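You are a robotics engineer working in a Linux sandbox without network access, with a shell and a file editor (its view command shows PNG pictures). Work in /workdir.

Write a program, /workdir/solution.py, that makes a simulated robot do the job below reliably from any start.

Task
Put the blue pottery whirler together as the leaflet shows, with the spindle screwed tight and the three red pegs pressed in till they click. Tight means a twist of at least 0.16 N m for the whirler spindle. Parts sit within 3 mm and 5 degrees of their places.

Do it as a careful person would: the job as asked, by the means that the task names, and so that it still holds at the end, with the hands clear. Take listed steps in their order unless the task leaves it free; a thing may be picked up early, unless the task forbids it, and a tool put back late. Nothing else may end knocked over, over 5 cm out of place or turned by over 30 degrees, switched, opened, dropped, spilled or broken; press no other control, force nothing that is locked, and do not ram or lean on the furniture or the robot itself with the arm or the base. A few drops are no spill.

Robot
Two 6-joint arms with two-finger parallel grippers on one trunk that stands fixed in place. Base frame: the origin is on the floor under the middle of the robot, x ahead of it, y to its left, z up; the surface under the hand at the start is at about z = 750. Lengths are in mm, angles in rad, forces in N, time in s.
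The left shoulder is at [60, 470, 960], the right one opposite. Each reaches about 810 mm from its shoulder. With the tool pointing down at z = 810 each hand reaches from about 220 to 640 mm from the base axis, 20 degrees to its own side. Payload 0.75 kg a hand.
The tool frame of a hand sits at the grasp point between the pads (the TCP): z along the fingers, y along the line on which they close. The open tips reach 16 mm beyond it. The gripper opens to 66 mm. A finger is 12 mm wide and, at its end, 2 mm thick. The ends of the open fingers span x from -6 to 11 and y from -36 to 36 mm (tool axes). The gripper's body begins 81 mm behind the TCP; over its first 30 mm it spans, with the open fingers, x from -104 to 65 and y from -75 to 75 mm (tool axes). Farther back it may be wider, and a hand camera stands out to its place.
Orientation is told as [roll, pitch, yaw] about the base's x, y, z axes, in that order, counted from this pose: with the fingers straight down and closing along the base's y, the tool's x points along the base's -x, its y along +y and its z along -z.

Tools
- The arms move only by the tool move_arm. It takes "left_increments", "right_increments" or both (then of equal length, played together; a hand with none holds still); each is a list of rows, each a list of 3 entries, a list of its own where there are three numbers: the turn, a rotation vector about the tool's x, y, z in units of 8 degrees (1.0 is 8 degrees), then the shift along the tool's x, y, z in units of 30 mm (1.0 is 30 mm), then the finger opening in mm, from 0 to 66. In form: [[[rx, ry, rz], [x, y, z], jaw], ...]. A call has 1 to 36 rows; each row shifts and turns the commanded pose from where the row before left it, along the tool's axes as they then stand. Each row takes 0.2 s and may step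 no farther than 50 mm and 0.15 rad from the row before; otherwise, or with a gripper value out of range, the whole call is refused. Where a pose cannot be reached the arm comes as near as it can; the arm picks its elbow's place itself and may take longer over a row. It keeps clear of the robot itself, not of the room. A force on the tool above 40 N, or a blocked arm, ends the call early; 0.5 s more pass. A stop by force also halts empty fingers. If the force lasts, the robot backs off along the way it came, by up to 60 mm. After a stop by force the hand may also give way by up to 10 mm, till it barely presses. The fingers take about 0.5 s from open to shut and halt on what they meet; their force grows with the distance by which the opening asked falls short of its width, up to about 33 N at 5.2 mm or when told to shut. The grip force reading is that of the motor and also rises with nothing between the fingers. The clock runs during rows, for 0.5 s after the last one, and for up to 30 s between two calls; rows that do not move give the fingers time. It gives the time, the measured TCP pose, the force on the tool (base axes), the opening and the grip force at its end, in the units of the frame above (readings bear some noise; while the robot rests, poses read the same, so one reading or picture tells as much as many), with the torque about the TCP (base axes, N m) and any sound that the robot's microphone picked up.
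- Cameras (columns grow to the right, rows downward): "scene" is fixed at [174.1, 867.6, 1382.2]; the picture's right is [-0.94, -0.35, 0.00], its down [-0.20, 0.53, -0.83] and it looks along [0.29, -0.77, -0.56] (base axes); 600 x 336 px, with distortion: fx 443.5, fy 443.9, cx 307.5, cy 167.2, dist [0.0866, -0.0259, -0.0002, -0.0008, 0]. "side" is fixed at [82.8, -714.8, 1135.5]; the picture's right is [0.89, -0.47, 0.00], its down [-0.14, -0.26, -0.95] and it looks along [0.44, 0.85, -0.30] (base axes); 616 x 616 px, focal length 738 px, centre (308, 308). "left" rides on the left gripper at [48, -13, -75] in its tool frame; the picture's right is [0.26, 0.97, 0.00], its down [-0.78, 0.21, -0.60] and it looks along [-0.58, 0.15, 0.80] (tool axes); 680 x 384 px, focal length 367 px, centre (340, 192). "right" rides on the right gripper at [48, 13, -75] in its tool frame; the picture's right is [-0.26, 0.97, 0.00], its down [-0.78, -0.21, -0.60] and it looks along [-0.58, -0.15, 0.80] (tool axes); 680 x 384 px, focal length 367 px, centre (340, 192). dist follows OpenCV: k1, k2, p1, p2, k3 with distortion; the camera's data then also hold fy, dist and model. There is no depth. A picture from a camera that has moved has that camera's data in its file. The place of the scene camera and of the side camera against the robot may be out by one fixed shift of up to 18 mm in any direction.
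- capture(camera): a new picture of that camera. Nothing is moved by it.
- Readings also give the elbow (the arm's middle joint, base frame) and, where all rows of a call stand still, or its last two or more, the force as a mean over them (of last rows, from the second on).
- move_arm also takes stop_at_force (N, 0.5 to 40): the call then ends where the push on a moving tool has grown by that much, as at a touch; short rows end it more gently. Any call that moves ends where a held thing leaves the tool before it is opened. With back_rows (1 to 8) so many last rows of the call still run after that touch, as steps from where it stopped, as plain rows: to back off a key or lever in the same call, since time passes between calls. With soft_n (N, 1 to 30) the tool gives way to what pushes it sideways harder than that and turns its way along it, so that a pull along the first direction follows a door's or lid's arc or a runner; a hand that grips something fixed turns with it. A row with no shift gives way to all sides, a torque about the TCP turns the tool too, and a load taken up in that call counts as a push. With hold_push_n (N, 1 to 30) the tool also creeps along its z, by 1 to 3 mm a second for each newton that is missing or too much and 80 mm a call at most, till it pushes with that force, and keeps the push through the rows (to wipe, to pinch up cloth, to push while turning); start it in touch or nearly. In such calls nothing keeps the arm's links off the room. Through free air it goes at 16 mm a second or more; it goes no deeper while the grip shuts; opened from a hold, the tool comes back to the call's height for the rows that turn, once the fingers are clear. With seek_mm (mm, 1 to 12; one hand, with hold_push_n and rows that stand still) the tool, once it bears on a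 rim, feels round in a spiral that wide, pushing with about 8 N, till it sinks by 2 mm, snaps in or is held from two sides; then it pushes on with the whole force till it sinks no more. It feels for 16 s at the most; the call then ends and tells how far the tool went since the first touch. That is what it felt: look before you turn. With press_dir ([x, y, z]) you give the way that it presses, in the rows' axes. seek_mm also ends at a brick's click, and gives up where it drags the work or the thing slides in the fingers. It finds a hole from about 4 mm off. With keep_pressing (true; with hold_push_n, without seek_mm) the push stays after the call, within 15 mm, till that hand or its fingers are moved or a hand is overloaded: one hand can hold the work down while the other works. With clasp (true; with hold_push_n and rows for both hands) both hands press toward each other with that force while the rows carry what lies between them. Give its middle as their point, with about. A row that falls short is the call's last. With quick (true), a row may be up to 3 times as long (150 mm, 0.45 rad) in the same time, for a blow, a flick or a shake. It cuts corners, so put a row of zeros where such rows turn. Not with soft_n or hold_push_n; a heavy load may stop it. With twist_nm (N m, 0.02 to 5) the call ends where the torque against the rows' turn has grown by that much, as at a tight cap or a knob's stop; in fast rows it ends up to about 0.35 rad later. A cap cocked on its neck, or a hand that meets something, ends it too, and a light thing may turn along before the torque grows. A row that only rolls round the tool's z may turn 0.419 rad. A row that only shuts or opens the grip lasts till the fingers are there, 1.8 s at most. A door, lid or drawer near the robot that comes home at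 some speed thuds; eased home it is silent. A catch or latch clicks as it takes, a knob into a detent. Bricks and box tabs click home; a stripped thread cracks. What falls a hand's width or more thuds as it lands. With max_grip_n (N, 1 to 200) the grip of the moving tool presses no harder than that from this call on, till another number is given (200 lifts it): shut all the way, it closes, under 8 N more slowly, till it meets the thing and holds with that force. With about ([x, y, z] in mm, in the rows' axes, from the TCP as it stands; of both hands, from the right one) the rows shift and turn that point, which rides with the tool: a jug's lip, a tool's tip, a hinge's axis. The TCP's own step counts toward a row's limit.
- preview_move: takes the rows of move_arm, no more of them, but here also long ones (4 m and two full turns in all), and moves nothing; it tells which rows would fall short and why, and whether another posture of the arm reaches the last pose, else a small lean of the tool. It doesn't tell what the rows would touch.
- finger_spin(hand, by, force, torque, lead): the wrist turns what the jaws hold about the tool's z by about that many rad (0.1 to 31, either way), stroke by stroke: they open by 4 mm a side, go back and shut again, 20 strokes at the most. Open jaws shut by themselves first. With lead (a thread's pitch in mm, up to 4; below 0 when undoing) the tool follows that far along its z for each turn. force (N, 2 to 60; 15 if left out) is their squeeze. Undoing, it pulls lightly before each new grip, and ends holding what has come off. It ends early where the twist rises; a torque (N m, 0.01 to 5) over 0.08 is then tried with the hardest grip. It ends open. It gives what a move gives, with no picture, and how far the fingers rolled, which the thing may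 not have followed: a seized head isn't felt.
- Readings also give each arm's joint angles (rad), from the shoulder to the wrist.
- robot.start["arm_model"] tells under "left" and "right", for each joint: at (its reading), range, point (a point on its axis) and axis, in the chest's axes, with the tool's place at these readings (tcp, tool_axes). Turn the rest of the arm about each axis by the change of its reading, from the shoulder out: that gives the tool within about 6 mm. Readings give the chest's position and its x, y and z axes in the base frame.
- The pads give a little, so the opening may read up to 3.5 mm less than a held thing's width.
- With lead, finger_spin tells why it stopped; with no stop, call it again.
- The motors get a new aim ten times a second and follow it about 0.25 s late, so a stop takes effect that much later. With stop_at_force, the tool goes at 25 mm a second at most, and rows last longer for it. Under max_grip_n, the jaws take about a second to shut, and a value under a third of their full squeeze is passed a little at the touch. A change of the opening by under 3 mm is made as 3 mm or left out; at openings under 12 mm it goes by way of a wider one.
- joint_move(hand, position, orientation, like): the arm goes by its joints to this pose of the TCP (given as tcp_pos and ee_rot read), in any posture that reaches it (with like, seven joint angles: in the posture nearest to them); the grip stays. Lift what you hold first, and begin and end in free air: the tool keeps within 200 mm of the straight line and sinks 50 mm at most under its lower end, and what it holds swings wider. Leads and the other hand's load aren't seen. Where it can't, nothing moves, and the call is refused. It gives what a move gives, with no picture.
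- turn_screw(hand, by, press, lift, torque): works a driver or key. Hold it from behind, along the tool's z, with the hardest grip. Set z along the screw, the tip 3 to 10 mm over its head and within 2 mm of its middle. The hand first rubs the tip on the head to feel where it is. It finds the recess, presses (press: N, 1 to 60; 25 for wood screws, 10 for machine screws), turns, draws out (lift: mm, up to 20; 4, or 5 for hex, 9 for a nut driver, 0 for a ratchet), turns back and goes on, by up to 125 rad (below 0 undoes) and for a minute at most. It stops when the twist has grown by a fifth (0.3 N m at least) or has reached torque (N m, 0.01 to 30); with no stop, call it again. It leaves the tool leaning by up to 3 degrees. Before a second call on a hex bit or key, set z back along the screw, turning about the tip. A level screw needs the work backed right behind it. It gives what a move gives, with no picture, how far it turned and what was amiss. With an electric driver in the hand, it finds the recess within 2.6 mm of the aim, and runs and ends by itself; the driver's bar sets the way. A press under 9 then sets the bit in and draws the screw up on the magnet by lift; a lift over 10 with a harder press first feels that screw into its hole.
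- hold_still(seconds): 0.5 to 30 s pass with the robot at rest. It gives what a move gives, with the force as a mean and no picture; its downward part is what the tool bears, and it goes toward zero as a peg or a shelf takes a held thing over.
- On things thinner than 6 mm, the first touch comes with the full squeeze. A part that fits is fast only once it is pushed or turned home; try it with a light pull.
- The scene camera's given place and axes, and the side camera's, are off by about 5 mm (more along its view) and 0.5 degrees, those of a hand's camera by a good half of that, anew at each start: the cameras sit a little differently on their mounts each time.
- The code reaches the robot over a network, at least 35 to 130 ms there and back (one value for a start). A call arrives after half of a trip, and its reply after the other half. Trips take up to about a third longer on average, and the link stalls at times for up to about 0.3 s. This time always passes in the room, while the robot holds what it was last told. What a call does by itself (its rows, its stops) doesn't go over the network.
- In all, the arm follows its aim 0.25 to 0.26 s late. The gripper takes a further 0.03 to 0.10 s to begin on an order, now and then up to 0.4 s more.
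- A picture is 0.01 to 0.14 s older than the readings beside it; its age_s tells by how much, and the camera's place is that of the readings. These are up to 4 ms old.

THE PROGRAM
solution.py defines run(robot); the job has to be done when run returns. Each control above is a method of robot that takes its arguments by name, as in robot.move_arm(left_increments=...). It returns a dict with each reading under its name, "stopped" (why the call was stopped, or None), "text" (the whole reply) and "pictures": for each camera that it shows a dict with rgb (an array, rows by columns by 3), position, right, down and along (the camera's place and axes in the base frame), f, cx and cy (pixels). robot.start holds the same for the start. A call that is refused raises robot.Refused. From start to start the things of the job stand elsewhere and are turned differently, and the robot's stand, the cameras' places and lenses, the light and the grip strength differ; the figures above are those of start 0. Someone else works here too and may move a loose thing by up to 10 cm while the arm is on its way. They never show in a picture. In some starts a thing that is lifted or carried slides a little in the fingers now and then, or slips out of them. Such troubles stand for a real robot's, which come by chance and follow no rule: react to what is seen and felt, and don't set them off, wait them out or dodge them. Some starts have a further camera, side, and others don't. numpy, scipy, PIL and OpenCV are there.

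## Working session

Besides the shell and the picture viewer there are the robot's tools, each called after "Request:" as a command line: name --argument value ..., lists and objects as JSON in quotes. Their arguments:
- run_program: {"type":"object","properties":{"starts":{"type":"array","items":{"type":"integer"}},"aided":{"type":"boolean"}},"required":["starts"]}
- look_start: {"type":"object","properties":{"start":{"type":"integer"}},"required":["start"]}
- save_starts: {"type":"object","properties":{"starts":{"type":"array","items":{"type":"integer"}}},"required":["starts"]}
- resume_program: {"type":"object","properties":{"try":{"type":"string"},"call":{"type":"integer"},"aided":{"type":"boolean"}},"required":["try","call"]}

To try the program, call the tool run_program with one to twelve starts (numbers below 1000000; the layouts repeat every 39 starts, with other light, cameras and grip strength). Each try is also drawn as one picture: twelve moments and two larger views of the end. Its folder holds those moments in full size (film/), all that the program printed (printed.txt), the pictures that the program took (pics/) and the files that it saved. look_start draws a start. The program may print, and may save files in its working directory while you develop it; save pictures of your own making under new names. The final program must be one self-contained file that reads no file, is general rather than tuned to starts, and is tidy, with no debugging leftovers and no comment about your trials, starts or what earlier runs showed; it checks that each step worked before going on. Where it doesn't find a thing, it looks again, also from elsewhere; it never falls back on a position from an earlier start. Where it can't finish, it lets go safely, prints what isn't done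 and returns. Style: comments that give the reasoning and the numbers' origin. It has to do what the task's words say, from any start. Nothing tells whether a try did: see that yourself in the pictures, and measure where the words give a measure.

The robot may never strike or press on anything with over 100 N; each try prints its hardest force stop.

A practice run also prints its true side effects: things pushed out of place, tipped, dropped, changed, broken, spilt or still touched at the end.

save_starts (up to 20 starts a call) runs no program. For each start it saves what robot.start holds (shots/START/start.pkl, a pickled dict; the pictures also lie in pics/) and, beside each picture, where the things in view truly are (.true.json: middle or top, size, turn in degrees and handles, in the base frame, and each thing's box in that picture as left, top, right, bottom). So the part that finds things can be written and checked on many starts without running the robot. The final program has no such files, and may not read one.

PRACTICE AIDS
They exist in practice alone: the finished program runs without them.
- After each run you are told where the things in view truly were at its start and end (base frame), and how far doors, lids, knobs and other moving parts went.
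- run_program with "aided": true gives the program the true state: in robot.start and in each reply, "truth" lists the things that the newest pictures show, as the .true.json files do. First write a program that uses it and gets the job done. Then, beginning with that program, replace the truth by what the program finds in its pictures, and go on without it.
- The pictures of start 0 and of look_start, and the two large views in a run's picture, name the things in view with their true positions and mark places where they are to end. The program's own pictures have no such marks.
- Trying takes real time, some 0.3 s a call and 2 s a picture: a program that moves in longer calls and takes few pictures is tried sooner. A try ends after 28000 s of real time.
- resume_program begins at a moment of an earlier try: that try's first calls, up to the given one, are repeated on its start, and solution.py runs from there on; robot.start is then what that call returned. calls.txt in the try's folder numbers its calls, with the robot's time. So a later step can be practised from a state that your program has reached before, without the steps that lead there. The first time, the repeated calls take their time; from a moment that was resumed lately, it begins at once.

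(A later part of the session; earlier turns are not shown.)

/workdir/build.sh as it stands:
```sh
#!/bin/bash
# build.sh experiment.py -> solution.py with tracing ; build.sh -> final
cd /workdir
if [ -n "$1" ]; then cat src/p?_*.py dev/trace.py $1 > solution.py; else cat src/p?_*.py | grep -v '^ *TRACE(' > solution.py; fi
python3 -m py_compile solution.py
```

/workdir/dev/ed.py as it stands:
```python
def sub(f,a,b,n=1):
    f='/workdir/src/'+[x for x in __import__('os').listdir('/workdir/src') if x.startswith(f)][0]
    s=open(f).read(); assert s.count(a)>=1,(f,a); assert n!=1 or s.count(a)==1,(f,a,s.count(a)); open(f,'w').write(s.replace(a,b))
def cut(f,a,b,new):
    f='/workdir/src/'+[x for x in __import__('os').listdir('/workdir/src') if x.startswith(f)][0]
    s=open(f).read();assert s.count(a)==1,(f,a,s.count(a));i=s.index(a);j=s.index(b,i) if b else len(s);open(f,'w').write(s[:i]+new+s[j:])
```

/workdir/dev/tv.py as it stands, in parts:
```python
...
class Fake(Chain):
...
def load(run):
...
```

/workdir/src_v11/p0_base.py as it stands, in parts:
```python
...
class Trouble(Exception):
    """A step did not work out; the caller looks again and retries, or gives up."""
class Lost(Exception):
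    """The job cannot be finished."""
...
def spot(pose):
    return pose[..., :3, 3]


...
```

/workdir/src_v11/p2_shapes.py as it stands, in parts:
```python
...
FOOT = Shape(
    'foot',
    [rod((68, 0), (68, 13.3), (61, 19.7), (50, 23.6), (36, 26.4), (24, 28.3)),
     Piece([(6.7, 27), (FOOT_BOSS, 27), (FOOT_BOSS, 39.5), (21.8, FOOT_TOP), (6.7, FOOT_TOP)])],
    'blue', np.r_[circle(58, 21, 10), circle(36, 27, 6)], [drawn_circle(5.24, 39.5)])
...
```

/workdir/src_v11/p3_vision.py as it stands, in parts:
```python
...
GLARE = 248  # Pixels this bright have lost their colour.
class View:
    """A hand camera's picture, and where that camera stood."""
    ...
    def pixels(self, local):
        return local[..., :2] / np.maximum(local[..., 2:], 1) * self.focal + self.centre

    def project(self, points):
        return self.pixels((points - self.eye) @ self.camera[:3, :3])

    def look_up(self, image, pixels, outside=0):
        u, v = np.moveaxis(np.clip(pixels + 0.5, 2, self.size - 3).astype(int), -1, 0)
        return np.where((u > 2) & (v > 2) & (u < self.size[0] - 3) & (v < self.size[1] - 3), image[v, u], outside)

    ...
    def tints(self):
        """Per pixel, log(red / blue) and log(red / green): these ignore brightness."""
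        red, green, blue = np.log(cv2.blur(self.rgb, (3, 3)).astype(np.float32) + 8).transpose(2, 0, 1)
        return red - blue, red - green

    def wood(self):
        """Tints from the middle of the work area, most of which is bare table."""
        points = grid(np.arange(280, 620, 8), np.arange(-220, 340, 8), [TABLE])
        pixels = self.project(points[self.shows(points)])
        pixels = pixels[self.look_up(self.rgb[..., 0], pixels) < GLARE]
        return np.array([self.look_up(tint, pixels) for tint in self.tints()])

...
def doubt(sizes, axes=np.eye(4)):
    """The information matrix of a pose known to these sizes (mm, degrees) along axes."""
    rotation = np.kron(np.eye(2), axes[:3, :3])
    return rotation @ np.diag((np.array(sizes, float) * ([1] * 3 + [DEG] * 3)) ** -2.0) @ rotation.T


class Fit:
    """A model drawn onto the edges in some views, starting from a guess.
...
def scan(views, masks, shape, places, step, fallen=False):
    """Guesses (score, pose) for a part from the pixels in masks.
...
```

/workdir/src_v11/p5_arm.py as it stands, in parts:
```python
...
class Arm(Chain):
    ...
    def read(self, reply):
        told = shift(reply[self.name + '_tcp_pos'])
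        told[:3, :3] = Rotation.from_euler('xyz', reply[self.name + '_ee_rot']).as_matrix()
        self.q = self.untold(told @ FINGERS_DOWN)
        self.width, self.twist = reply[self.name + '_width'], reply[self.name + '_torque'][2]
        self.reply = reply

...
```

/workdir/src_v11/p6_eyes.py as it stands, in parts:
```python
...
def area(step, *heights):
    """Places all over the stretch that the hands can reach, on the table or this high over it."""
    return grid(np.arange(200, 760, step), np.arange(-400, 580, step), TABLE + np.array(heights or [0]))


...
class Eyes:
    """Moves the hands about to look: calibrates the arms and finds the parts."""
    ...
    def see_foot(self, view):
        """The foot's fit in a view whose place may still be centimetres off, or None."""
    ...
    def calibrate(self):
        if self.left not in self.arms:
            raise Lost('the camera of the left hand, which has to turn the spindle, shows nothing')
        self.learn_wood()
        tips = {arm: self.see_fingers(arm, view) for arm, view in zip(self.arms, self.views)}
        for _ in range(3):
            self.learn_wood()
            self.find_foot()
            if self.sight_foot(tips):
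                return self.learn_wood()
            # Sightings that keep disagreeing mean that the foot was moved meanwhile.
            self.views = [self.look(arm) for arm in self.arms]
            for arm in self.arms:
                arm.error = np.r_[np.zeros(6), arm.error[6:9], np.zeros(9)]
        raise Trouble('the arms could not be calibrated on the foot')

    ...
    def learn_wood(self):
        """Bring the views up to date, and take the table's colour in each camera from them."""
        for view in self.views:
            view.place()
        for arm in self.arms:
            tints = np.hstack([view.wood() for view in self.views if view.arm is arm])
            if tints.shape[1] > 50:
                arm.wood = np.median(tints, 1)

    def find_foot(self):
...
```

Request:
run_program --starts '[604,605,606,607]'

```text
start 604: the program ran to its end; ended at 830 s after 407 calls; force stops 0; side effects: none; picture: runs/073_start604/film.png
truly, at the start (base frame, mm): bearing washer middle [360.0, -115.0, 779.0], turned 90.0 degrees; ball ring middle [435.0, -115.0, 780.0], turned 90.0 degrees; bearing washer middle [510.0, -115.0, 779.0], turned 90.0 degrees; spoked whirler head middle [413.0, 309.0, 770.0], turned 93.0 degrees; whirler spindle middle [342.0, 36.0, 763.0], turned -178.0 degrees; centring peg middle [623.0, -127.0, 758.0], turned -168.0 degrees; centring peg middle [345.0, 153.0, 758.0], turned 24.0 degrees; centring peg middle [399.0, 7.0, 758.0], turned 4.0 degrees; whirler parts board middle [450.0, -85.0, 765.0], turned -90.0 degrees; cast whirler foot middle [460.0, 115.0, 771.0], turned -90.0 degrees
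truly, at the end (base frame, mm): bearing washer middle [460.0, 116.0, 811.0], turned 97.0 degrees; ball ring middle [460.0, 117.0, 819.0], turned 9.0 degrees; bearing washer middle [460.0, 117.0, 826.0], turned 41.0 degrees; spoked whirler head middle [460.0, 117.0, 850.0], turned 72.0 degrees; whirler spindle middle [460.0, 116.0, 821.0], turned -81.0 degrees; centring peg middle [501.0, 154.0, 880.0], turned 11.0 degrees; centring peg middle [471.0, 63.0, 880.0], turned -162.0 degrees; centring peg middle [407.0, 134.0, 880.0], turned 25.0 degrees
Done: spindle screwed tight
Done: first washer
Done: ball ring
Done: second washer
Done: head
Done: first peg
Done: second peg
Done: third peg

start 605: the program ran to its end; ended at 868 s after 420 calls; force stops 0; side effects: none; picture: runs/073_start605/film.png
truly, at the start (base frame, mm): bearing washer middle [334.0, -122.0, 779.0], turned 90.0 degrees; ball ring middle [409.0, -122.0, 780.0], turned 90.0 degrees; bearing washer middle [484.0, -122.0, 779.0], turned 90.0 degrees; spoked whirler head middle [446.0, 321.0, 770.0], turned -173.0 degrees; whirler spindle middle [300.0, 52.0, 763.0], turned -129.0 degrees; centring peg middle [341.0, 164.0, 758.0], turned -64.0 degrees; centring peg middle [559.0, 57.0, 758.0], turned 112.0 degrees; centring peg middle [550.0, -192.0, 758.0], turned -65.0 degrees; cast whirler foot middle [460.0, 115.0, 771.0], turned -90.0 degrees; whirler parts board middle [424.0, -92.0, 765.0], turned -90.0 degrees
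truly, at the end (base frame, mm): bearing washer middle [455.0, 119.0, 811.0], turned 140.0 degrees; ball ring middle [455.0, 119.0, 819.0], turned 8.0 degrees; bearing washer middle [454.0, 119.0, 826.0], turned 21.0 degrees; spoked whirler head middle [454.0, 119.0, 850.0], turned 50.0 degrees; whirler spindle middle [455.0, 119.0, 821.0], turned 86.0 degrees; centring peg middle [411.0, 154.0, 880.0], turned -129.0 degrees; centring peg middle [506.0, 139.0, 880.0], turned -151.0 degrees; centring peg middle [445.0, 64.0, 880.0], turned -73.0 degrees
Done: spindle screwed tight
Done: first washer
Done: ball ring
Done: second washer
Done: head
Done: first peg
Done: second peg
Done: third peg

start 606: the program ran to its end; ended at 947 s after 446 calls; force stops 0; side effects: none; picture: runs/073_start606/film.png
truly, at the start (base frame, mm): bearing washer middle [360.0, -215.0, 779.0], turned 90.0 degrees; ball ring middle [435.0, -215.0, 780.0], turned 90.0 degrees; bearing washer middle [510.0, -215.0, 779.0], turned 90.0 degrees; spoked whirler head middle [511.0, 205.0, 770.0], turned 156.0 degrees; whirler spindle middle [587.0, -276.0, 763.0], turned 68.0 degrees; centring peg middle [348.0, -66.0, 758.0], turned -11.0 degrees; centring peg middle [293.0, -221.0, 758.0], turned 69.0 degrees; centring peg middle [611.0, -194.0, 758.0], turned 64.0 degrees; cast whirler foot middle [460.0, 15.0, 771.0], turned -90.0 degrees; whirler parts board middle [450.0, -185.0, 765.0], turned -90.0 degrees; leaflet middle [763.0, 51.0, 883.0], turned -92.0 degrees
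truly, at the end (base frame, mm): bearing washer middle [393.0, 61.0, 826.0], turned -21.0 degrees; ball ring middle [393.0, 61.0, 819.0], turned -21.0 degrees; bearing washer middle [393.0, 62.0, 811.0], turned 112.0 degrees; spoked whirler head middle [392.0, 62.0, 850.0], turned 68.0 degrees; whirler spindle middle [393.0, 62.0, 821.0], turned -82.0 degrees; centring peg middle [436.0, 96.0, 880.0], turned -139.0 degrees; centring peg middle [400.0, 7.0, 880.0], turned -47.0 degrees; centring peg middle [340.0, 82.0, 880.0], turned -156.0 degrees
Done: spindle screwed tight
Done: first washer
Done: ball ring
Done: second washer
Done: head
Done: first peg
Done: second peg
Trouble: the peg is not between the fingers
Done: third peg

start 607: the program ran to its end; ended at 850 s after 402 calls; force stops 0; side effects: none; picture: runs/073_start607/film.png
truly, at the start (base frame, mm): bearing washer middle [360.0, -115.0, 779.0], turned 90.0 degrees; ball ring middle [435.0, -115.0, 780.0], turned 90.0 degrees; bearing washer middle [510.0, -115.0, 779.0], turned 90.0 degrees; spoked whirler head middle [347.0, 348.0, 770.0], turned 95.0 degrees; whirler spindle middle [597.0, 179.0, 763.0], turned -124.0 degrees; centring peg middle [375.0, -169.0, 758.0], turned -3.0 degrees; centring peg middle [477.0, 13.0, 758.0], turned -88.0 degrees; centring peg middle [582.0, 233.0, 758.0], turned -44.0 degrees; whirler parts board middle [450.0, -85.0, 765.0], turned -90.0 degrees; cast whirler foot middle [460.0, 115.0, 771.0], turned -90.0 degrees
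truly, at the end (base frame, mm): bearing washer middle [461.0, 114.0, 811.0], turned 111.0 degrees; ball ring middle [461.0, 114.0, 819.0], turned 14.0 degrees; bearing washer middle [461.0, 114.0, 826.0], turned 44.0 degrees; spoked whirler head middle [461.0, 114.0, 850.0], turned 66.0 degrees; whirler spindle middle [461.0, 114.0, 821.0], turned -72.0 degrees; centring peg middle [410.0, 137.0, 880.0], turned -59.0 degrees; centring peg middle [506.0, 147.0, 880.0], turned 78.0 degrees; centring peg middle [467.0, 59.0, 880.0], turned -155.0 degrees
Done: spindle screwed tight
Done: first washer
Done: ball ring
Done: second washer
Trouble: the peg is not where it was
Done: head
Done: first peg
Done: second peg
Done: third peg
```

Request:
run_program --starts '[608,609,610,611]'

```text
start 608: the program ran to its end; ended at 1031 s after 483 calls; force stops 0; side effects: none; picture: runs/074_start608/film.png
truly, at the start (base frame, mm): bearing washer middle [348.0, -157.0, 779.0], turned 92.0 degrees; ball ring middle [423.0, -154.0, 780.0], turned 92.0 degrees; bearing washer middle [497.0, -152.0, 779.0], turned 92.0 degrees; spoked whirler head middle [351.0, 288.0, 770.0], turned -97.0 degrees; whirler spindle middle [599.0, 82.0, 763.0], turned 150.0 degrees; centring peg middle [604.0, -160.0, 758.0], turned -36.0 degrees; centring peg middle [539.0, 1.0, 758.0], turned 172.0 degrees; centring peg middle [324.0, 48.0, 758.0], turned -137.0 degrees; cast whirler foot middle [460.0, 115.0, 771.0], turned -90.0 degrees; whirler parts board middle [436.0, -124.0, 765.0], turned -88.0 degrees
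truly, at the end (base frame, mm): bearing washer middle [459.0, 117.0, 811.0], turned 23.0 degrees; ball ring middle [459.0, 117.0, 819.0], turned -150.0 degrees; bearing washer middle [459.0, 117.0, 826.0], turned -171.0 degrees; spoked whirler head middle [458.0, 117.0, 850.0], turned 42.0 degrees; whirler spindle middle [459.0, 117.0, 821.0], turned 85.0 degrees; centring peg middle [421.0, 158.0, 880.0], turned -137.0 degrees; centring peg middle [441.0, 64.0, 880.0], turned -159.0 degrees; centring peg middle [512.0, 129.0, 880.0], turned -121.0 degrees
Trouble: the fingers are held up on their way to the spindle
Trouble: the spindle does not lie in the fingers as it should
Trouble: the spindle is not where it was
Done: spindle screwed tight
Done: first washer
Done: ball ring
Done: second washer
Done: head
Done: first peg
Done: second peg
Done: third peg

start 609: the program ran to its end; ended at 923 s after 447 calls; force stops 0; side effects: none; picture: runs/074_start609/film.png
truly, at the start (base frame, mm): bearing washer middle [346.0, -84.0, 779.0], turned 82.0 degrees; ball ring middle [421.0, -94.0, 780.0], turned 82.0 degrees; bearing washer middle [495.0, -105.0, 779.0], turned 82.0 degrees; spoked whirler head middle [423.0, 320.0, 770.0], turned -126.0 degrees; whirler spindle middle [659.0, -173.0, 763.0], turned 152.0 degrees; centring peg middle [566.0, 134.0, 758.0], turned 178.0 degrees; centring peg middle [299.0, 171.0, 758.0], turned -162.0 degrees; centring peg middle [446.0, -160.0, 758.0], turned 3.0 degrees; whirler parts board middle [440.0, -67.0, 765.0], turned -98.0 degrees; cast whirler foot middle [460.0, 115.0, 771.0], turned -90.0 degrees
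truly, at the end (base frame, mm): bearing washer middle [462.0, 114.0, 811.0], turned 103.0 degrees; ball ring middle [462.0, 114.0, 819.0], turned 10.0 degrees; bearing washer middle [461.0, 115.0, 826.0], turned 35.0 degrees; spoked whirler head middle [461.0, 114.0, 850.0], turned -70.0 degrees; whirler spindle middle [461.0, 114.0, 821.0], turned -77.0 degrees; centring peg middle [513.0, 134.0, 880.0], turned 83.0 degrees; centring peg middle [418.0, 150.0, 880.0], turned 39.0 degrees; centring peg middle [451.0, 59.0, 880.0], turned -162.0 degrees
Done: spindle screwed tight
Done: first washer
Done: ball ring
Done: second washer
Trouble: stopped in row 6 (left hand): the held thing left the tool; the commanded pose is now the measured one
Done: head
Done: first peg
Done: second peg
Done: third peg

start 610: the program ran to its end; ended at 3321 s after 2175 calls; force stops 0; side effects: none; picture: runs/074_start610/film.png
truly, at the start (base frame, mm): bearing washer middle [360.0, -115.0, 779.0], turned 90.0 degrees; ball ring middle [435.0, -115.0, 780.0], turned 90.0 degrees; bearing washer middle [510.0, -115.0, 779.0], turned 90.0 degrees; spoked whirler head middle [487.0, 296.0, 770.0], turned -1.0 degrees; whirler spindle middle [630.0, -115.0, 763.0], turned -142.0 degrees; centring peg middle [277.0, 7.0, 758.0], turned 74.0 degrees; centring peg middle [579.0, 16.0, 758.0], turned 17.0 degrees; centring peg middle [287.0, -127.0, 758.0], turned -141.0 degrees; cast whirler foot middle [460.0, 115.0, 771.0], turned -90.0 degrees; whirler parts board middle [450.0, -85.0, 765.0], turned -90.0 degrees
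truly, at the end (base frame, mm): bearing washer middle [360.0, -115.0, 779.0], turned 90.0 degrees; ball ring middle [435.0, -115.0, 780.0], turned 90.0 degrees; bearing washer middle [510.0, -115.0, 779.0], turned 90.0 degrees; spoked whirler head middle [487.0, 296.0, 770.0], turned -1.0 degrees; whirler spindle middle [630.0, -115.0, 763.0], turned -142.0 degrees; centring peg middle [277.0, 7.0, 758.0], turned 74.0 degrees; centring peg middle [579.0, 16.0, 758.0], turned 17.0 degrees; centring peg middle [287.0, -127.0, 758.0], turned -141.0 degrees
Trouble: the arms could not be calibrated on the foot
Trouble: the arms could not be calibrated on the foot
Trouble: the arms could not be calibrated on the foot
Trouble: the arms could not be calibrated on the foot
Trouble: the arms could not be calibrated on the foot
Trouble: the arms could not be calibrated on the foot
Trouble: the arms could not be calibrated on the foot
Trouble: the arms could not be calibrated on the foot
Trouble: the arms could not be calibrated on the foot
Trouble: the arms could not be calibrated on the foot
Trouble: the arms could not be calibrated on the foot
Trouble: the arms could not be calibrated on the foot
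Giving up: the trouble does not end. Not done: spindle screwed tight, first washer, ball ring, second washer, head, first peg, second peg, third peg.

start 611: the program ran to its end; ended at 918 s after 432 calls; force stops 0; side effects: none; picture: runs/074_start611/film.png
truly, at the start (base frame, mm): bearing washer middle [326.0, -274.0, 779.0], turned 88.0 degrees; ball ring middle [401.0, -276.0, 780.0], turned 88.0 degrees; bearing washer middle [476.0, -279.0, 779.0], turned 88.0 degrees; spoked whirler head middle [459.0, 155.0, 770.0], turned -101.0 degrees; whirler spindle middle [487.0, -147.0, 763.0], turned -44.0 degrees; centring peg middle [288.0, -135.0, 758.0], turned 69.0 degrees; centring peg middle [275.0, 42.0, 758.0], turned -58.0 degrees; centring peg middle [548.0, -1.0, 758.0], turned -54.0 degrees; cast whirler foot middle [410.0, -35.0, 771.0], turned -90.0 degrees; whirler parts board middle [417.0, -247.0, 765.0], turned -92.0 degrees; leaflet middle [718.0, -42.0, 883.0], turned -88.0 degrees
truly, at the end (base frame, mm): bearing washer middle [301.0, -3.0, 826.0], turned -21.0 degrees; ball ring middle [301.0, -4.0, 819.0], turned -66.0 degrees; bearing washer middle [302.0, -3.0, 811.0], turned 129.0 degrees; spoked whirler head middle [301.0, -3.0, 850.0], turned -93.0 degrees; whirler spindle middle [302.0, -3.0, 821.0], turned -166.0 degrees; centring peg middle [271.0, -50.0, 880.0], turned -11.0 degrees; centring peg middle [357.0, -6.0, 880.0], turned 30.0 degrees; centring peg middle [276.0, 46.0, 880.0], turned 36.0 degrees; whirler parts board middle [417.0, -247.0, 765.0], turned -92.0 degrees
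Done: spindle screwed tight
Done: first washer
Done: ball ring
Done: second washer
Done: head
Done: first peg
Done: second peg
Done: third peg
```

```bash
cd /workdir; ls runs/074_start610/pics | grep png | wc -l; ls runs/074_start610/pics | grep png | sed 's/.*_//' | sort | uniq -c; ls runs/074_start610/pics | grep png | head -60 | tr '\n' ' '; python3 - <<'EOF'
import glob,cv2,numpy as np
fs=sorted(glob.glob('/workdir/runs/074_start610/pics/*.png'),key=lambda f:int(f.split('/')[-1].split('_')[0]))
fs=[f for f in fs if f.endswith(('left.png','right.png'))][:24]
ims=[cv2.putText(cv2.imread(f),f.split('/')[-1][:-4],(5,375),0,1,(0,255,255),2) for f in fs]
cv2.imwrite('/tmp/a.png',cv2.resize(np.vstack([np.hstack(ims[i:i+4]) for i in range(0,24,4)]),None,fx=.55,fy=.55,interpolation=cv2.INTER_AREA))
EOF
cat dev/tv.py
```

```text
1074
     78 left.png
    994 right.png
      1 scene.png
      1 side.png
000_left.png 000_right.png 000_scene.png 000_side.png 006_right.png 008_right.png 011_right.png 013_right.png 016_right.png 018_right.png 021_right.png 023_right.png 026_right.png 028_right.png 030_right.png 033_right.png 035_right.png 037_right.png 039_right.png 042_right.png 044_right.png 046_right.png 049_right.png 051_right.png 053_right.png 056_right.png 058_right.png 061_right.png 063_right.png 066_right.png 067_left.png 068_right.png 071_right.png 076_left.png 080_right.png 083_right.png 085_right.png 087_right.png 090_right.png 092_right.png 094_right.png 097_right.png 099_right.png 1000_right.png 1002_right.png 1004_right.png 1006_right.png 1008_right.png 1010_right.png 1012_right.png 1014_right.png 1016_right.png 1018_right.png 101_right.png 1020_right.png 1022_right.png 1024_right.png 1025_left.png 1026_right.png 1029_left.png # offline helpers: load library, posed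 views of run 004
import glob,pickle,time,json,sys
exec(''.join(open(f).read() for f in sorted(glob.glob('/workdir/src/p?_*.py'))))
np.set_printoptions(precision=2,suppress=True,linewidth=220)
class Fake(Chain):
    width=66.;load=None
    def __init__(s,n): Chain.__init__(s,n);s.name=n
def draw(view,items,scale=1):
    im=view.rgb[...,::-1].copy();im[view.free==0]=im[view.free==0]//2+[60,0,0]
    im=cv2.resize(im,None,fx=scale,fy=scale,interpolation=cv2.INTER_CUBIC)
    for shape,pose,txt in items:
        uv=(view.project(carry(pose,shape.seen(pose,view.eye)[0]))+.5)*scale-.5
        for u in np.clip(uv,-99,9999): cv2.circle(im,(int(u[0]*4),int(u[1]*4)),2,(0,255,0),-1,cv2.LINE_AA,2)
        c=np.clip(uv.mean(0),-99,9999);cv2.putText(im,txt,(int(c[0])-20,int(c[1])-15),0,0.45,(255,0,255),1)
    return im
def sheet(ims,cols,out='/tmp/a.png',scale=1):
    ims=list(ims)
    while len(ims)%cols: ims.append(ims[0]*0)
    cv2.imwrite(out,cv2.resize(np.vstack([np.hstack(ims[i:i+cols]) for i in range(0,len(ims),cols)]),None,fx=scale,fy=scale,interpolation=cv2.INTER_AREA))
def run_pics(run,hands=('left','right')):
    out=[]
    for f in sorted(glob.glob(f'/workdir/runs/{run}/pics/*.json')):
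        h=f[:-5].split('_')[-1]
        if h in hands:
            p=json.load(open(f));p=p.get('camera',p) if 'position' not in p else p
            p={k:np.array(v) if isinstance(v,list) else v for k,v in p.items()};p['rgb']=cv2.imread(f[:-4]+'png')[...,::-1].copy();p['file']=f
            out.append((h,p))
    return out
def load(run):
    d=pickle.load(open(f'/workdir/runs/{run}/views.pkl','rb'));A={}
    for n,err,w in zip(('left','right'),d['err'],d['wood']): A[n]=Fake(n);A[n].error=err;A[n].wood=w
    V=[]
    for n,q,width,png in d['views']:
        a=A[n];a.width=width;c=a.told(q)@a.mount
        V.append(View(dict(right=c[:3,0],down=c[:3,1],along=c[:3,2],position=c[:3,3],rgb=cv2.imdecode(png,1),f=367.4,cx=340,cy=192),a))
    for a in A.values(): a.wood=np.median(np.hstack([v.wood() for v in V if v.arm is a]),1)
    return A,V,d['foot']
def truth(run):
    i=int(run.split('start')[1])%39;T={}
    for f in glob.glob(f'/workdir/shots/{i}/pics/*.true.json'):
        for x in json.load(open(f))['things']: T[(x['name'],tuple(x['centre']))]=x
    return list(T.values())
RUNS=['008_start0','009_start7','009_start13','009_start24','009_start27']
SHAPES={s.name:s for s in (FOOT,SPINDLE,PEG,WASHER,BALL_RING,HEAD,BOARD,LEAFLET,RIM,SHEET)}
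def look(run,n):
    d=pickle.load(open(f'/workdir/runs/{run}/looks/{n}.pkl','rb'));a=Fake(d['arm']);a.error=d['err'];a.wood=d['wood'];a.width=d['width']
    a.load=d['load'] and Thing(SHAPES[d['load'][0]],d['load'][1]);a.hold=type('H',(),dict(pad=d['pad']))
    c=a.told(d['q'])@a.mount
    v=View(dict(right=c[:3,0],down=c[:3,1],along=c[:3,2],position=c[:3,3],rgb=cv2.imread(f'/workdir/runs/{run}/looks/{n}.png')[...,::-1].copy(),f=d['focal'],cx=d['centre'][0]+.5,cy=d['centre'][1]+.5),a)
    v.things=[Thing(SHAPES[n],p) for n,p in d['things']];return v
def state(path):
    class U(pickle.Unpickler):
        def persistent_load(s,p): return SHAPES[p[1]] if p[0]=='shape' else None if p[0]=='robot' else globals()[p[1]]
    return U(open(path,'rb')).load()
TRACE=lambda *a:0
```

View /tmp/a.png

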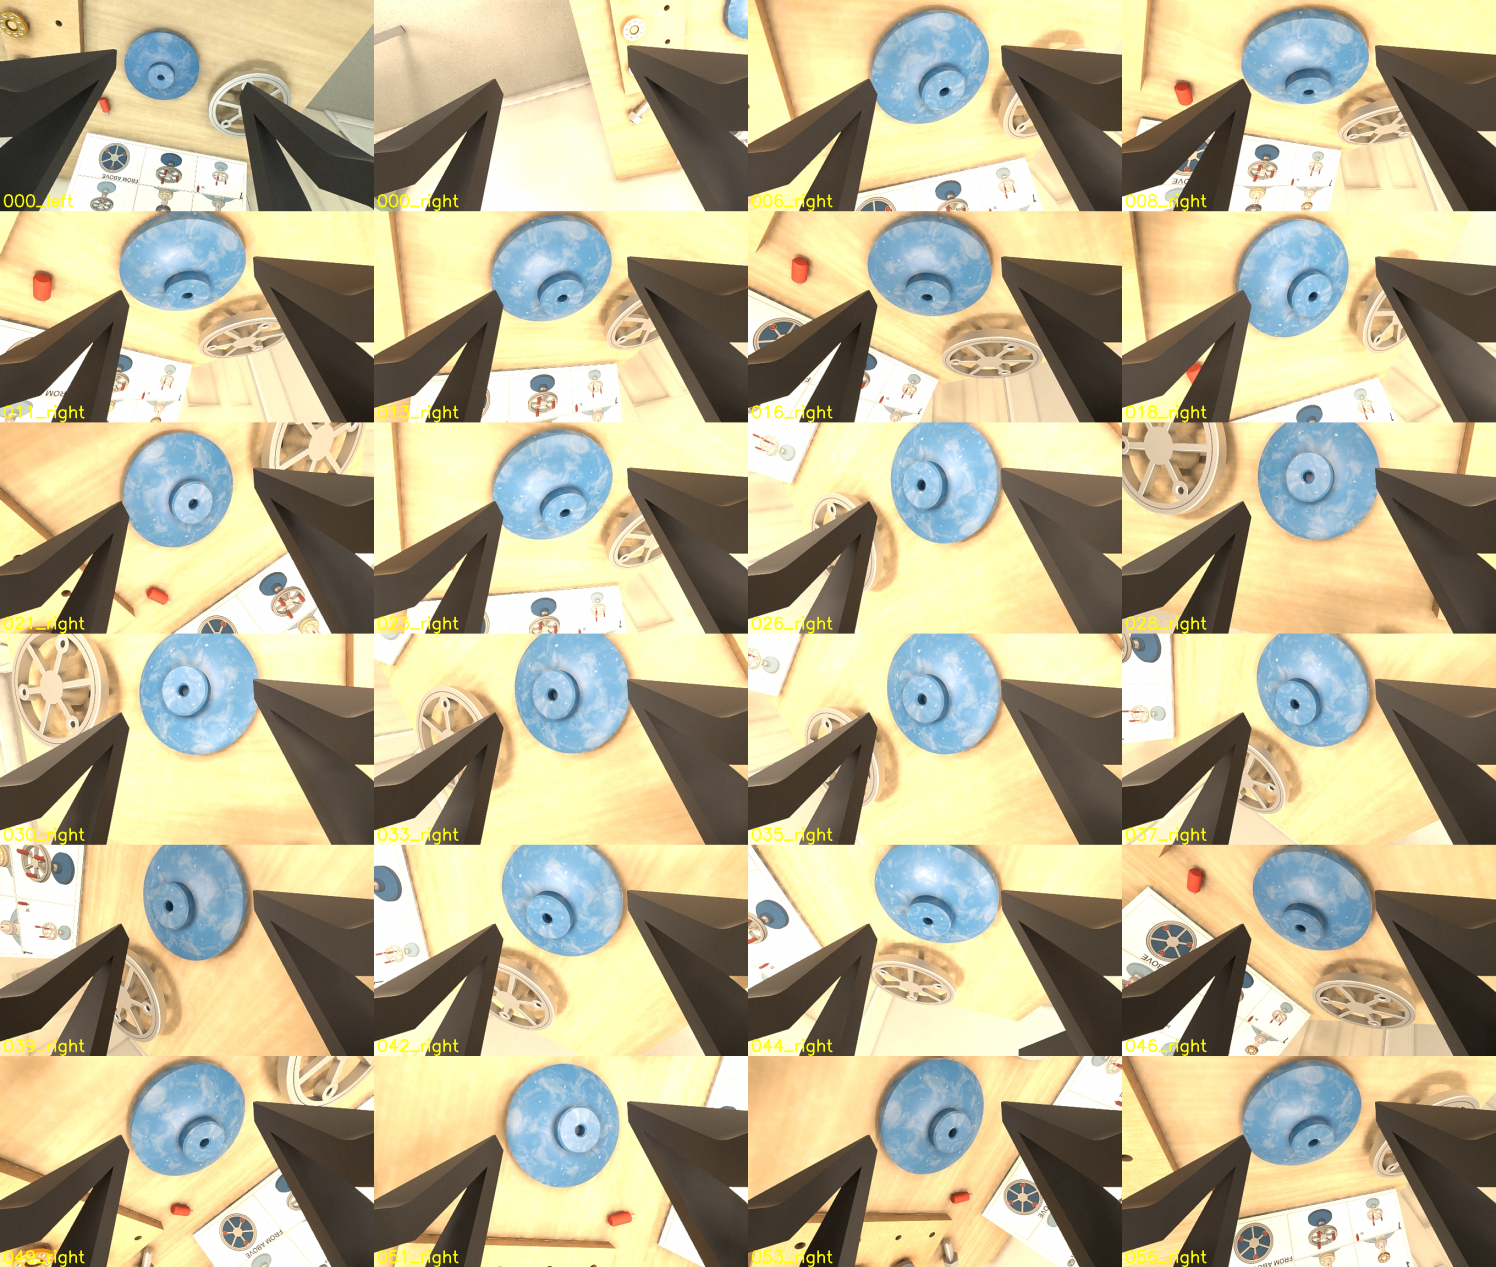

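```bash
cd /workdir; cat > dev/r610.py <<'EOF'
exec(open('/workdir/dev/tv.py').read())
run='074_start610'
def pic(name):
    p=json.load(open(f'/workdir/runs/{run}/pics/{name}.json'));p={k:np.array(v) if isinstance(v,list) else v for k,v in p.items()}
    p['rgb']=cv2.imread(f'/workdir/runs/{run}/pics/{name}.png')[...,::-1].copy();return p
R=Fake('right');L=Fake('left');R.wood=np.array([.42,.13]);L.wood=R.wood.copy()
e=Eyes.__new__(Eyes);e.arms=[L,R];e.views=[View(pic('000_left'),L),View(pic('000_right'),R)]
e.learn_wood();print(L.wood,R.wood)
for n in ['006','008','011','013','016','018','021','023','026','028','030','039','046','049']:
    v=View(pic(n+'_right'),R);e.views.append(v);e.learn_wood()
    loose = doubt([30, 30, 30, 5, 5, 0.1])
    fits = [Fit(FOOT, pose, [v], loose, 6) for height in (-20, -7, 7, 20) for _, pose in scan([v], [v.free], FOOT, area(6, height), 6)[:1]]
    f=e.see_foot(v)
    w,r=v.tints();c=np.int32(v.project(np.array([[460,115,775.]]))[0])
    print(n,R.wood,v.wood().shape,'foot warmth',np.median(w[c[1]-40:c[1]+40,c[0]-40:c[0]+40]).round(2),[f'm{x.match:.2f} t{x.tint:.2f} v{x.visible:.2f}' for x in fits],f and f'{f.match:.2f} {spot(f.pose)}')
EOF
OMP_NUM_THREADS=1 timeout 200 python3 dev/r610.py
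```

```text
[0.35 0.09] [0.3 0.1]
006 [-0.21 -0.13] (2, 380) foot warmth -0.37 [] None
008 [-0.2  -0.12] (2, 500) foot warmth -0.37 [] None
011 [-0.19 -0.12] (2, 508) foot warmth -0.4 [] None
013 [-0.2  -0.12] (2, 423) foot warmth -0.38 [] None
016 [-0.18 -0.11] (2, 565) foot warmth -0.37 [] None
018 [-0.19 -0.11] (2, 402) foot warmth -0.4 [] None
021 [-0.2  -0.12] (2, 375) foot warmth -0.27 [] None
023 [-0.21 -0.13] (2, 397) foot warmth -0.38 [] None
026 [-0.22 -0.13] (2, 333) foot warmth -0.35 [] None
028 [-0.2  -0.12] (2, 539) foot warmth -0.27 [] None
030 [-0.2  -0.12] (2, 374) foot warmth -0.3 [] None
039 [-0.19 -0.12] (2, 505) foot warmth -0.35 [] None
046 [-0.18 -0.11] (2, 637) foot warmth -0.37 [] None
049 [-0.18 -0.11] (2, 447) foot warmth -0.33 [] None
```

```bash
cd /workdir; python3 - <<'EOF'
exec(open('dev/ed.py').read())
sub('p3','''        """Tints from the middle of the work area, most of which is bare table."""''','''        """Both tints and the red level from the middle of the work area, most of which is bare table."""''')
sub('p3','''        pixels = pixels[self.look_up(self.rgb[..., 0], pixels) < GLARE]
        return np.array([self.look_up(tint, pixels) for tint in self.tints()])''','''        return np.array([self.look_up(image, pixels) for image in (*self.tints(), self.rgb[..., 0])])''')
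sub('p6','''            tints = np.hstack([view.wood() for view in self.views if view.arm is arm])
            if tints.shape[1] > 50:
                arm.wood = np.median(tints, 1)
''','''            warmth, redness, red = np.hstack([view.wood() for view in self.views if view.arm is arm])
            # Where most of the wood is in glare, the rest is mostly parts; they are cooler even than that wood.
            bare = (red < GLARE) & (warmth > np.median(np.r_[warmth, arm.wood[0]]) - 0.15)
            if bare.sum() > 50:
                arm.wood = np.median([warmth[bare], redness[bare]], 1)
''')
sub('p6',"raise Trouble('the arms could not be calibrated on the foot')","raise Lost('the arms could not be calibrated on the foot')")
EOF
sed -i 's/v.wood().shape,//' dev/r610.py
cat > dev/wood2.py <<'EOF'
exec(open('/workdir/dev/tv.py').read())
import os
for d in sorted(glob.glob('/workdir/runs/06[5-9]*')+glob.glob('/workdir/runs/07*')):
    fs=sorted((f for f in glob.glob(d+'/pics/*.json') if f.endswith(('left.json','right.json'))),key=lambda f:int(os.path.basename(f).split('_')[0]))[:18]
    A={n:Fake(n) for n in('left','right')};e=Eyes.__new__(Eyes);e.arms=list(A.values());e.views=[]
    for a in e.arms: a.wood=np.array([.42,.13])
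    S={n:[] for n in A}
    for f in fs:
        p=json.load(open(f));p={k:np.array(v) if isinstance(v,list) else v for k,v in p.items()};p['rgb']=cv2.imread(f[:-4]+'png')[...,::-1].copy()
        n=f[:-5].split('_')[-1];S[n].append(View(p,A[n]).wood())
    out=[]
    for n in A:
        for k in (1,99):
            w,r,red=np.hstack(S[n][:k]);g=red<GLARE;b=g&(w>np.median(np.r_[w,.42])-.15)
            out.append(f'{np.median(w[g]) if g.sum()>50 else .42:5.2f}>{np.median(w[b]) if b.sum()>50 else .42:5.2f} g{1-g.mean():.2f}')
    print(d[-12:],' | '.join(out),flush=True)
EOF
(OMP_NUM_THREADS=1 timeout 100 python3 dev/r610.py > /tmp/d1.txt & OMP_NUM_THREADS=1 timeout 100 python3 dev/wood2.py >/tmp/d2.txt 2>&1; wait); cat /tmp/d1.txt /tmp/d2.txt
```

```text
[0.36 0.09] [0.31 0.11]
006 [0.49 0.19] foot warmth -0.37 ['m0.24 t0.85 v0.91', 'm0.62 t0.96 v0.96', 'm0.96 t0.91 v0.95', 'm0.30 t0.67 v0.86'] 0.96 [463.81 118.01 747.14]
008 [0.5  0.19] foot warmth -0.37 ['m0.35 t0.93 v1.00', 'm0.91 t0.80 v1.00', 'm0.43 t0.74 v0.92', 'm0.31 t0.54 v0.79'] 0.91 [460.91 119.03 748.17]
011 [0.49 0.19] foot warmth -0.4 ['m0.31 t0.64 v0.91', 'm0.61 t0.85 v1.00', 'm0.47 t0.62 v0.94', 'm0.37 t0.68 v0.83'] None
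013 [0.5  0.19] foot warmth -0.38 ['m0.46 t0.95 v1.00', 'm0.58 t0.89 v0.95', 'm0.63 t0.84 v0.94', 'm0.49 t0.73 v0.92'] None
016 [0.49 0.19] foot warmth -0.37 ['m0.40 t0.98 v1.00', 'm0.93 t0.82 v1.00', 'm0.93 t0.82 v1.00', 'm0.39 t0.60 v0.84'] 0.93 [461.83 118.15 747.43]
018 [0.5  0.19] foot warmth -0.4 ['m0.28 t0.76 v0.89', 'm0.60 t0.98 v0.94', 'm0.96 t0.96 v0.93', 'm0.40 t0.68 v0.88'] 0.96 [463.63 117.53 746.31]
021 [0.5  0.19] foot warmth -0.27 ['m0.62 t0.97 v0.96', 'm0.90 t0.96 v0.96', 'm0.90 t0.96 v0.96', 'm0.54 t0.96 v0.94'] 0.90 [466.9  117.79 747.44]
023 [0.5  0.19] foot warmth -0.38 ['m0.28 t0.64 v0.93', 'm0.58 t0.93 v0.95', 'm0.46 t0.78 v0.93', 'm0.39 t0.68 v0.87'] None
026 [0.5  0.19] foot warmth -0.35 ['m0.61 t0.97 v0.92', 'm0.89 t0.96 v0.88', 'm0.90 t0.96 v0.88', 'm0.40 t0.60 v0.88'] 0.90 [460.72 114.64 746.32]
028 [0.51 0.2 ] foot warmth -0.27 ['m0.86 t0.96 v0.84', 'm0.82 t0.96 v0.84', 'm0.87 t0.96 v0.84', 'm0.43 t0.83 v0.83'] 0.88 [464.43 112.27 747.13]
030 [0.52 0.2 ] foot warmth -0.3 ['m0.59 t0.97 v0.86', 'm0.89 t0.97 v0.85', 'm0.89 t0.97 v0.85', 'm0.22 t0.71 v0.82'] 0.89 [462.61 112.74 746.29]
039 [0.52 0.2 ] foot warmth -0.35 ['m0.63 t0.95 v0.90', 'm0.97 t0.95 v0.88', 'm0.97 t0.95 v0.88', 'm0.42 t0.83 v0.79'] 0.97 [461.8  116.03 747.28]
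046 [0.51 0.2 ] foot warmth -0.37 ['m0.39 t0.92 v0.99', 'm0.60 t0.84 v1.00', 'm0.62 t0.88 v0.89', 'm0.41 t0.67 v0.80'] None
049 [0.52 0.2 ] foot warmth -0.33 ['m0.59 t0.95 v1.00', 'm0.96 t0.89 v1.00', 'm0.96 t0.89 v1.00', 'm0.44 t0.74 v0.86'] 0.96 [466.47 118.48 749.84]
065_start414  0.35> 0.36 g0.00 |  0.35> 0.36 g0.01 |  0.34> 0.36 g0.43 |  0.35> 0.37 g0.10
065_start415  0.31> 0.33 g0.00 |  0.32> 0.34 g0.00 |  0.37> 0.38 g0.14 |  0.36> 0.37 g0.01
065_start416  0.39> 0.41 g0.00 |  0.39> 0.41 g0.00 |  0.39> 0.39 g0.02 |  0.36> 0.39 g0.00
065_start417  0.41> 0.42 g0.00 |  0.41> 0.42 g0.00 |  0.16> 0.26 g0.00 |  0.34> 0.35 g0.01
066_start418  0.39> 0.40 g0.00 |  0.39> 0.41 g0.01 |  0.34> 0.34 g0.00 |  0.34> 0.35 g0.00
066_start419  0.35> 0.36 g0.03 |  0.35> 0.37 g0.04 |  0.41> 0.42 g0.00 |  0.43> 0.45 g0.02
066_start420  0.35> 0.36 g0.05 |  0.35> 0.37 g0.13 |  0.36> 0.36 g0.42 |  0.36> 0.38 g0.05
066_start421  0.41> 0.42 g0.00 |  0.40> 0.42 g0.00 |  0.34> 0.40 g0.00 |  0.32> 0.33 g0.00
067_start422  0.50> 0.51 g0.00 |  0.49> 0.51 g0.00 |  0.48> 0.49 g0.00 |  0.47> 0.49 g0.00
067_start423  0.31> 0.32 g0.00 |  0.30> 0.32 g0.04 |  0.35> 0.36 g0.08 |  0.34> 0.36 g0.04
067_start424  0.41> 0.42 g0.00 |  0.41> 0.42 g0.00 |  0.43> 0.46 g0.01 |  0.42> 0.44 g0.01
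067_start425  0.44> 0.45 g0.00 |  0.45> 0.46 g0.00 |  0.41> 0.42 g0.00 |  0.40> 0.41 g0.01
068_start425  0.44> 0.45 g0.00 |  0.45> 0.46 g0.00 |  0.41> 0.42 g0.00 |  0.40> 0.41 g0.01
069_start429  0.31> 0.31 g0.00 |  0.30> 0.32 g0.02 |  0.30> 0.31 g0.02 |  0.30> 0.31 g0.00
069_start441  0.39> 0.39 g0.01 |  0.38> 0.40 g0.01 |  0.46> 0.48 g0.09 |  0.47> 0.48 g0.01
069_start445  0.32> 0.33 g0.00 |  0.32> 0.34 g0.01 |  0.29> 0.30 g0.00 |  0.27> 0.28 g0.00
069_start464  0.41> 0.42 g0.00 |  0.40> 0.42 g0.08 |  0.36> 0.39 g0.00 |  0.34> 0.36 g0.00
070_start500  0.41> 0.41 g0.04 |  0.39> 0.41 g0.01 |  0.43> 0.44 g0.00 |  0.34> 0.36 g0.00
070_start501  0.33> 0.35 g0.00 |  0.33> 0.35 g0.02 |  0.33> 0.36 g0.00 |  0.32> 0.33 g0.00
070_start502  0.27> 0.28 g0.07 |  0.28> 0.29 g0.01 |  0.40> 0.44 g0.00 |  0.39> 0.41 g0.02
070_start503  0.37> 0.38 g0.00 |  0.37> 0.39 g0.01 |  0.44> 0.46 g0.01 |  0.42> 0.43 g0.01
071_start523  0.27> 0.28 g0.31 |  0.27> 0.28 g0.09 |  0.34> 0.35 g0.03 |  0.34> 0.35 g0.01
071_start542  0.43> 0.44 g0.00 |  0.43> 0.44 g0.01 |  0.38> 0.39 g0.05 |  0.37> 0.38 g0.08
071_start562  0.31> 0.32 g0.00 |  0.31> 0.33 g0.00 |  0.34> 0.34 g0.00 |  0.33> 0.34 g0.00
071_start581  0.37> 0.38 g0.07 |  0.37> 0.38 g0.04 |  0.35> 0.38 g0.00 |  0.34> 0.35 g0.00
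072_start600  0.33> 0.34 g0.10 |  0.33> 0.35 g0.19 |  0.35> 0.37 g0.00 |  0.33> 0.35 g0.00
072_start601  0.40> 0.41 g0.00 |  0.39> 0.41 g0.00 |  0.34> 0.35 g0.00 |  0.32> 0.34 g0.00
072_start602  0.35> 0.36 g0.00 |  0.35> 0.37 g0.00 |  0.39> 0.41 g0.51 |  0.38> 0.41 g0.34
072_start603  0.46> 0.47 g0.00 |  0.47> 0.48 g0.00 |  0.42> 0.44 g0.42 |  0.44> 0.46 g0.13
073_start604  0.37> 0.38 g0.00 |  0.37> 0.39 g0.00 |  0.34> 0.34 g0.00 |  0.32> 0.34 g0.00
073_start605  0.36> 0.37 g0.00 |  0.37> 0.38 g0.00 |  0.37> 0.39 g0.01 |  0.35> 0.37 g0.00
073_start606  0.30> 0.31 g0.00 |  0.30> 0.31 g0.00 |  0.39> 0.40 g0.00 |  0.33> 0.35 g0.00
073_start607  0.46> 0.48 g0.00 |  0.47> 0.49 g0.09 |  0.46> 0.47 g0.13 |  0.45> 0.48 g0.22
074_start608  0.35> 0.36 g0.00 |  0.36> 0.37 g0.04 |  0.28> 0.30 g0.00 |  0.26> 0.27 g0.00
074_start609  0.54> 0.55 g0.00 |  0.54> 0.56 g0.00 |  0.39> 0.40 g0.00 |  0.38> 0.39 g0.00
074_start610  0.35> 0.36 g0.15 |  0.35> 0.36 g0.15 |  0.30> 0.31 g0.82 | -0.21> 0.51 g0.63
074_start611  0.26> 0.44 g0.66 |  0.36> 0.46 g0.41 |  0.42> 0.42 g0.43 |  0.40> 0.43 g0.23
```

```bash
cd /workdir; ./build.sh; python3 dev/unused.py; grep -c TRACE solution.py; cp -r src src_v12; md5sum solution.py
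```

```text
attr set()
long []
2451 131481
0
07736ba70dd5a5c095cca368491d262a  solution.py
```

Request:
run_program --starts '[610,612,613,614]'

```text
start 610: the program ran to its end; ended at 952 s after 435 calls; force stops 0; side effects: none; picture: runs/075_start610/film.png
truly, at the start (base frame, mm): bearing washer middle [360.0, -115.0, 779.0], turned 90.0 degrees; ball ring middle [435.0, -115.0, 780.0], turned 90.0 degrees; bearing washer middle [510.0, -115.0, 779.0], turned 90.0 degrees; spoked whirler head middle [487.0, 296.0, 770.0], turned -1.0 degrees; whirler spindle middle [630.0, -115.0, 763.0], turned -142.0 degrees; centring peg middle [277.0, 7.0, 758.0], turned 74.0 degrees; centring peg middle [579.0, 16.0, 758.0], turned 17.0 degrees; centring peg middle [287.0, -127.0, 758.0], turned -141.0 degrees; cast whirler foot middle [460.0, 115.0, 771.0], turned -90.0 degrees; whirler parts board middle [450.0, -85.0, 765.0], turned -90.0 degrees
truly, at the end (base frame, mm): bearing washer middle [457.0, 116.0, 826.0], turned 112.0 degrees; ball ring middle [458.0, 115.0, 819.0], turned -162.0 degrees; bearing washer middle [458.0, 116.0, 811.0], turned 42.0 degrees; spoked whirler head middle [458.0, 115.0, 850.0], turned 79.0 degrees; whirler spindle middle [458.0, 116.0, 821.0], turned 76.0 degrees; centring peg middle [403.0, 125.0, 880.0], turned -86.0 degrees; centring peg middle [494.0, 157.0, 880.0], turned 78.0 degrees; centring peg middle [476.0, 62.0, 880.0], turned -75.0 degrees
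Trouble: the spindle does not lie in the fingers as it should
Trouble: the spindle is not where it was
Done: spindle screwed tight
Done: first washer
Done: ball ring
Done: second washer
Done: head
Done: first peg
Done: second peg
Done: third peg

start 612: the program ran to its end; ended at 809 s after 398 calls; force stops 0; side effects: none; picture: runs/075_start612/film.png
truly, at the start (base frame, mm): bearing washer middle [360.0, -15.0, 779.0], turned 90.0 degrees; ball ring middle [435.0, -15.0, 780.0], turned 90.0 degrees; bearing washer middle [510.0, -15.0, 779.0], turned 90.0 degrees; spoked whirler head middle [518.0, 413.0, 770.0], turned 158.0 degrees; whirler spindle middle [512.0, -86.0, 763.0], turned 158.0 degrees; centring peg middle [363.0, 102.0, 758.0], turned -1.0 degrees; centring peg middle [607.0, 143.0, 758.0], turned 129.0 degrees; centring peg middle [326.0, 264.0, 758.0], turned 25.0 degrees; cast whirler foot middle [460.0, 215.0, 771.0], turned -90.0 degrees; whirler parts board middle [450.0, 15.0, 765.0], turned -90.0 degrees; leaflet middle [766.0, 204.0, 883.0], turned -94.0 degrees
truly, at the end (base frame, mm): bearing washer middle [459.0, 216.0, 826.0], turned 121.0 degrees; ball ring middle [459.0, 216.0, 819.0], turned 112.0 degrees; bearing washer middle [459.0, 216.0, 811.0], turned -124.0 degrees; spoked whirler head middle [458.0, 216.0, 850.0], turned 90.0 degrees; whirler spindle middle [458.0, 216.0, 821.0], turned 99.0 degrees; centring peg middle [402.0, 216.0, 880.0], turned -127.0 degrees; centring peg middle [485.0, 168.0, 880.0], turned -135.0 degrees; centring peg middle [486.0, 265.0, 880.0], turned 85.0 degrees; cast whirler foot middle [458.0, 216.0, 771.0], turned -91.0 degrees
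Done: spindle screwed tight
Done: first washer
Done: ball ring
Done: second washer
Done: head
Done: first peg
Done: second peg
Done: third peg

start 613: the program ran to its end; ended at 924 s after 398 calls; force stops 0; side effects: none; picture: runs/075_start613/film.png
truly, at the start (base frame, mm): bearing washer middle [314.0, -169.0, 779.0], turned 93.0 degrees; ball ring middle [389.0, -165.0, 780.0], turned 93.0 degrees; bearing washer middle [464.0, -161.0, 779.0], turned 93.0 degrees; spoked whirler head middle [459.0, 277.0, 770.0], turned -66.0 degrees; whirler spindle middle [258.0, -124.0, 771.0], turned 98.0 degrees; centring peg middle [427.0, -229.0, 758.0], turned 178.0 degrees; centring peg middle [570.0, -133.0, 758.0], turned -110.0 degrees; centring peg middle [300.0, -23.0, 758.0], turned 177.0 degrees; cast whirler foot middle [410.0, 65.0, 771.0], turned -90.0 degrees; whirler parts board middle [402.0, -134.0, 765.0], turned -87.0 degrees; leaflet middle [720.0, 85.0, 883.0], turned -90.0 degrees
truly, at the end (base frame, mm): bearing washer middle [409.0, 66.0, 826.0], turned -122.0 degrees; ball ring middle [408.0, 66.0, 819.0], turned -109.0 degrees; bearing washer middle [408.0, 65.0, 811.0], turned -136.0 degrees; spoked whirler head middle [408.0, 65.0, 850.0], turned -77.0 degrees; whirler spindle middle [408.0, 65.0, 821.0], turned 104.0 degrees; centring peg middle [392.0, 12.0, 880.0], turned 175.0 degrees; centring peg middle [370.0, 106.0, 880.0], turned 21.0 degrees; centring peg middle [462.0, 78.0, 880.0], turned 34.0 degrees
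Done: spindle screwed tight
Done: first washer
Done: ball ring
Done: second washer
Done: head
Done: first peg
Done: second peg
Done: third peg

start 614: the program ran to its end; ended at 1033 s after 460 calls; force stops 0; side effects: none; picture: runs/075_start614/film.png
truly, at the start (base frame, mm): bearing washer middle [362.0, -171.0, 779.0], turned 91.0 degrees; ball ring middle [437.0, -170.0, 780.0], turned 91.0 degrees; bearing washer middle [512.0, -168.0, 779.0], turned 91.0 degrees; spoked whirler head middle [384.0, 268.0, 770.0], turned -154.0 degrees; whirler spindle middle [560.0, -51.0, 763.0], turned -103.0 degrees; centring peg middle [285.0, 56.0, 758.0], turned -40.0 degrees; centring peg middle [615.0, -105.0, 758.0], turned 134.0 degrees; centring peg middle [592.0, 7.0, 758.0], turned -120.0 degrees; cast whirler foot middle [460.0, 65.0, 771.0], turned -90.0 degrees; whirler parts board middle [451.0, -139.0, 765.0], turned -89.0 degrees
truly, at the end (base frame, mm): bearing washer middle [343.0, 16.0, 811.0], turned 121.0 degrees; ball ring middle [343.0, 17.0, 819.0], turned 122.0 degrees; bearing washer middle [343.0, 16.0, 826.0], turned 122.0 degrees; spoked whirler head middle [343.0, 17.0, 850.0], turned 62.0 degrees; whirler spindle middle [343.0, 16.0, 821.0], turned 178.0 degrees; centring peg middle [345.0, -38.0, 880.0], turned -154.0 degrees; centring peg middle [294.0, 43.0, 880.0], turned 121.0 degrees; centring peg middle [390.0, 46.0, 880.0], turned -104.0 degrees
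Done: spindle screwed tight
Done: first washer
Done: ball ring
Done: second washer
Done: head
Done: first peg
Done: second peg
Done: third peg
```

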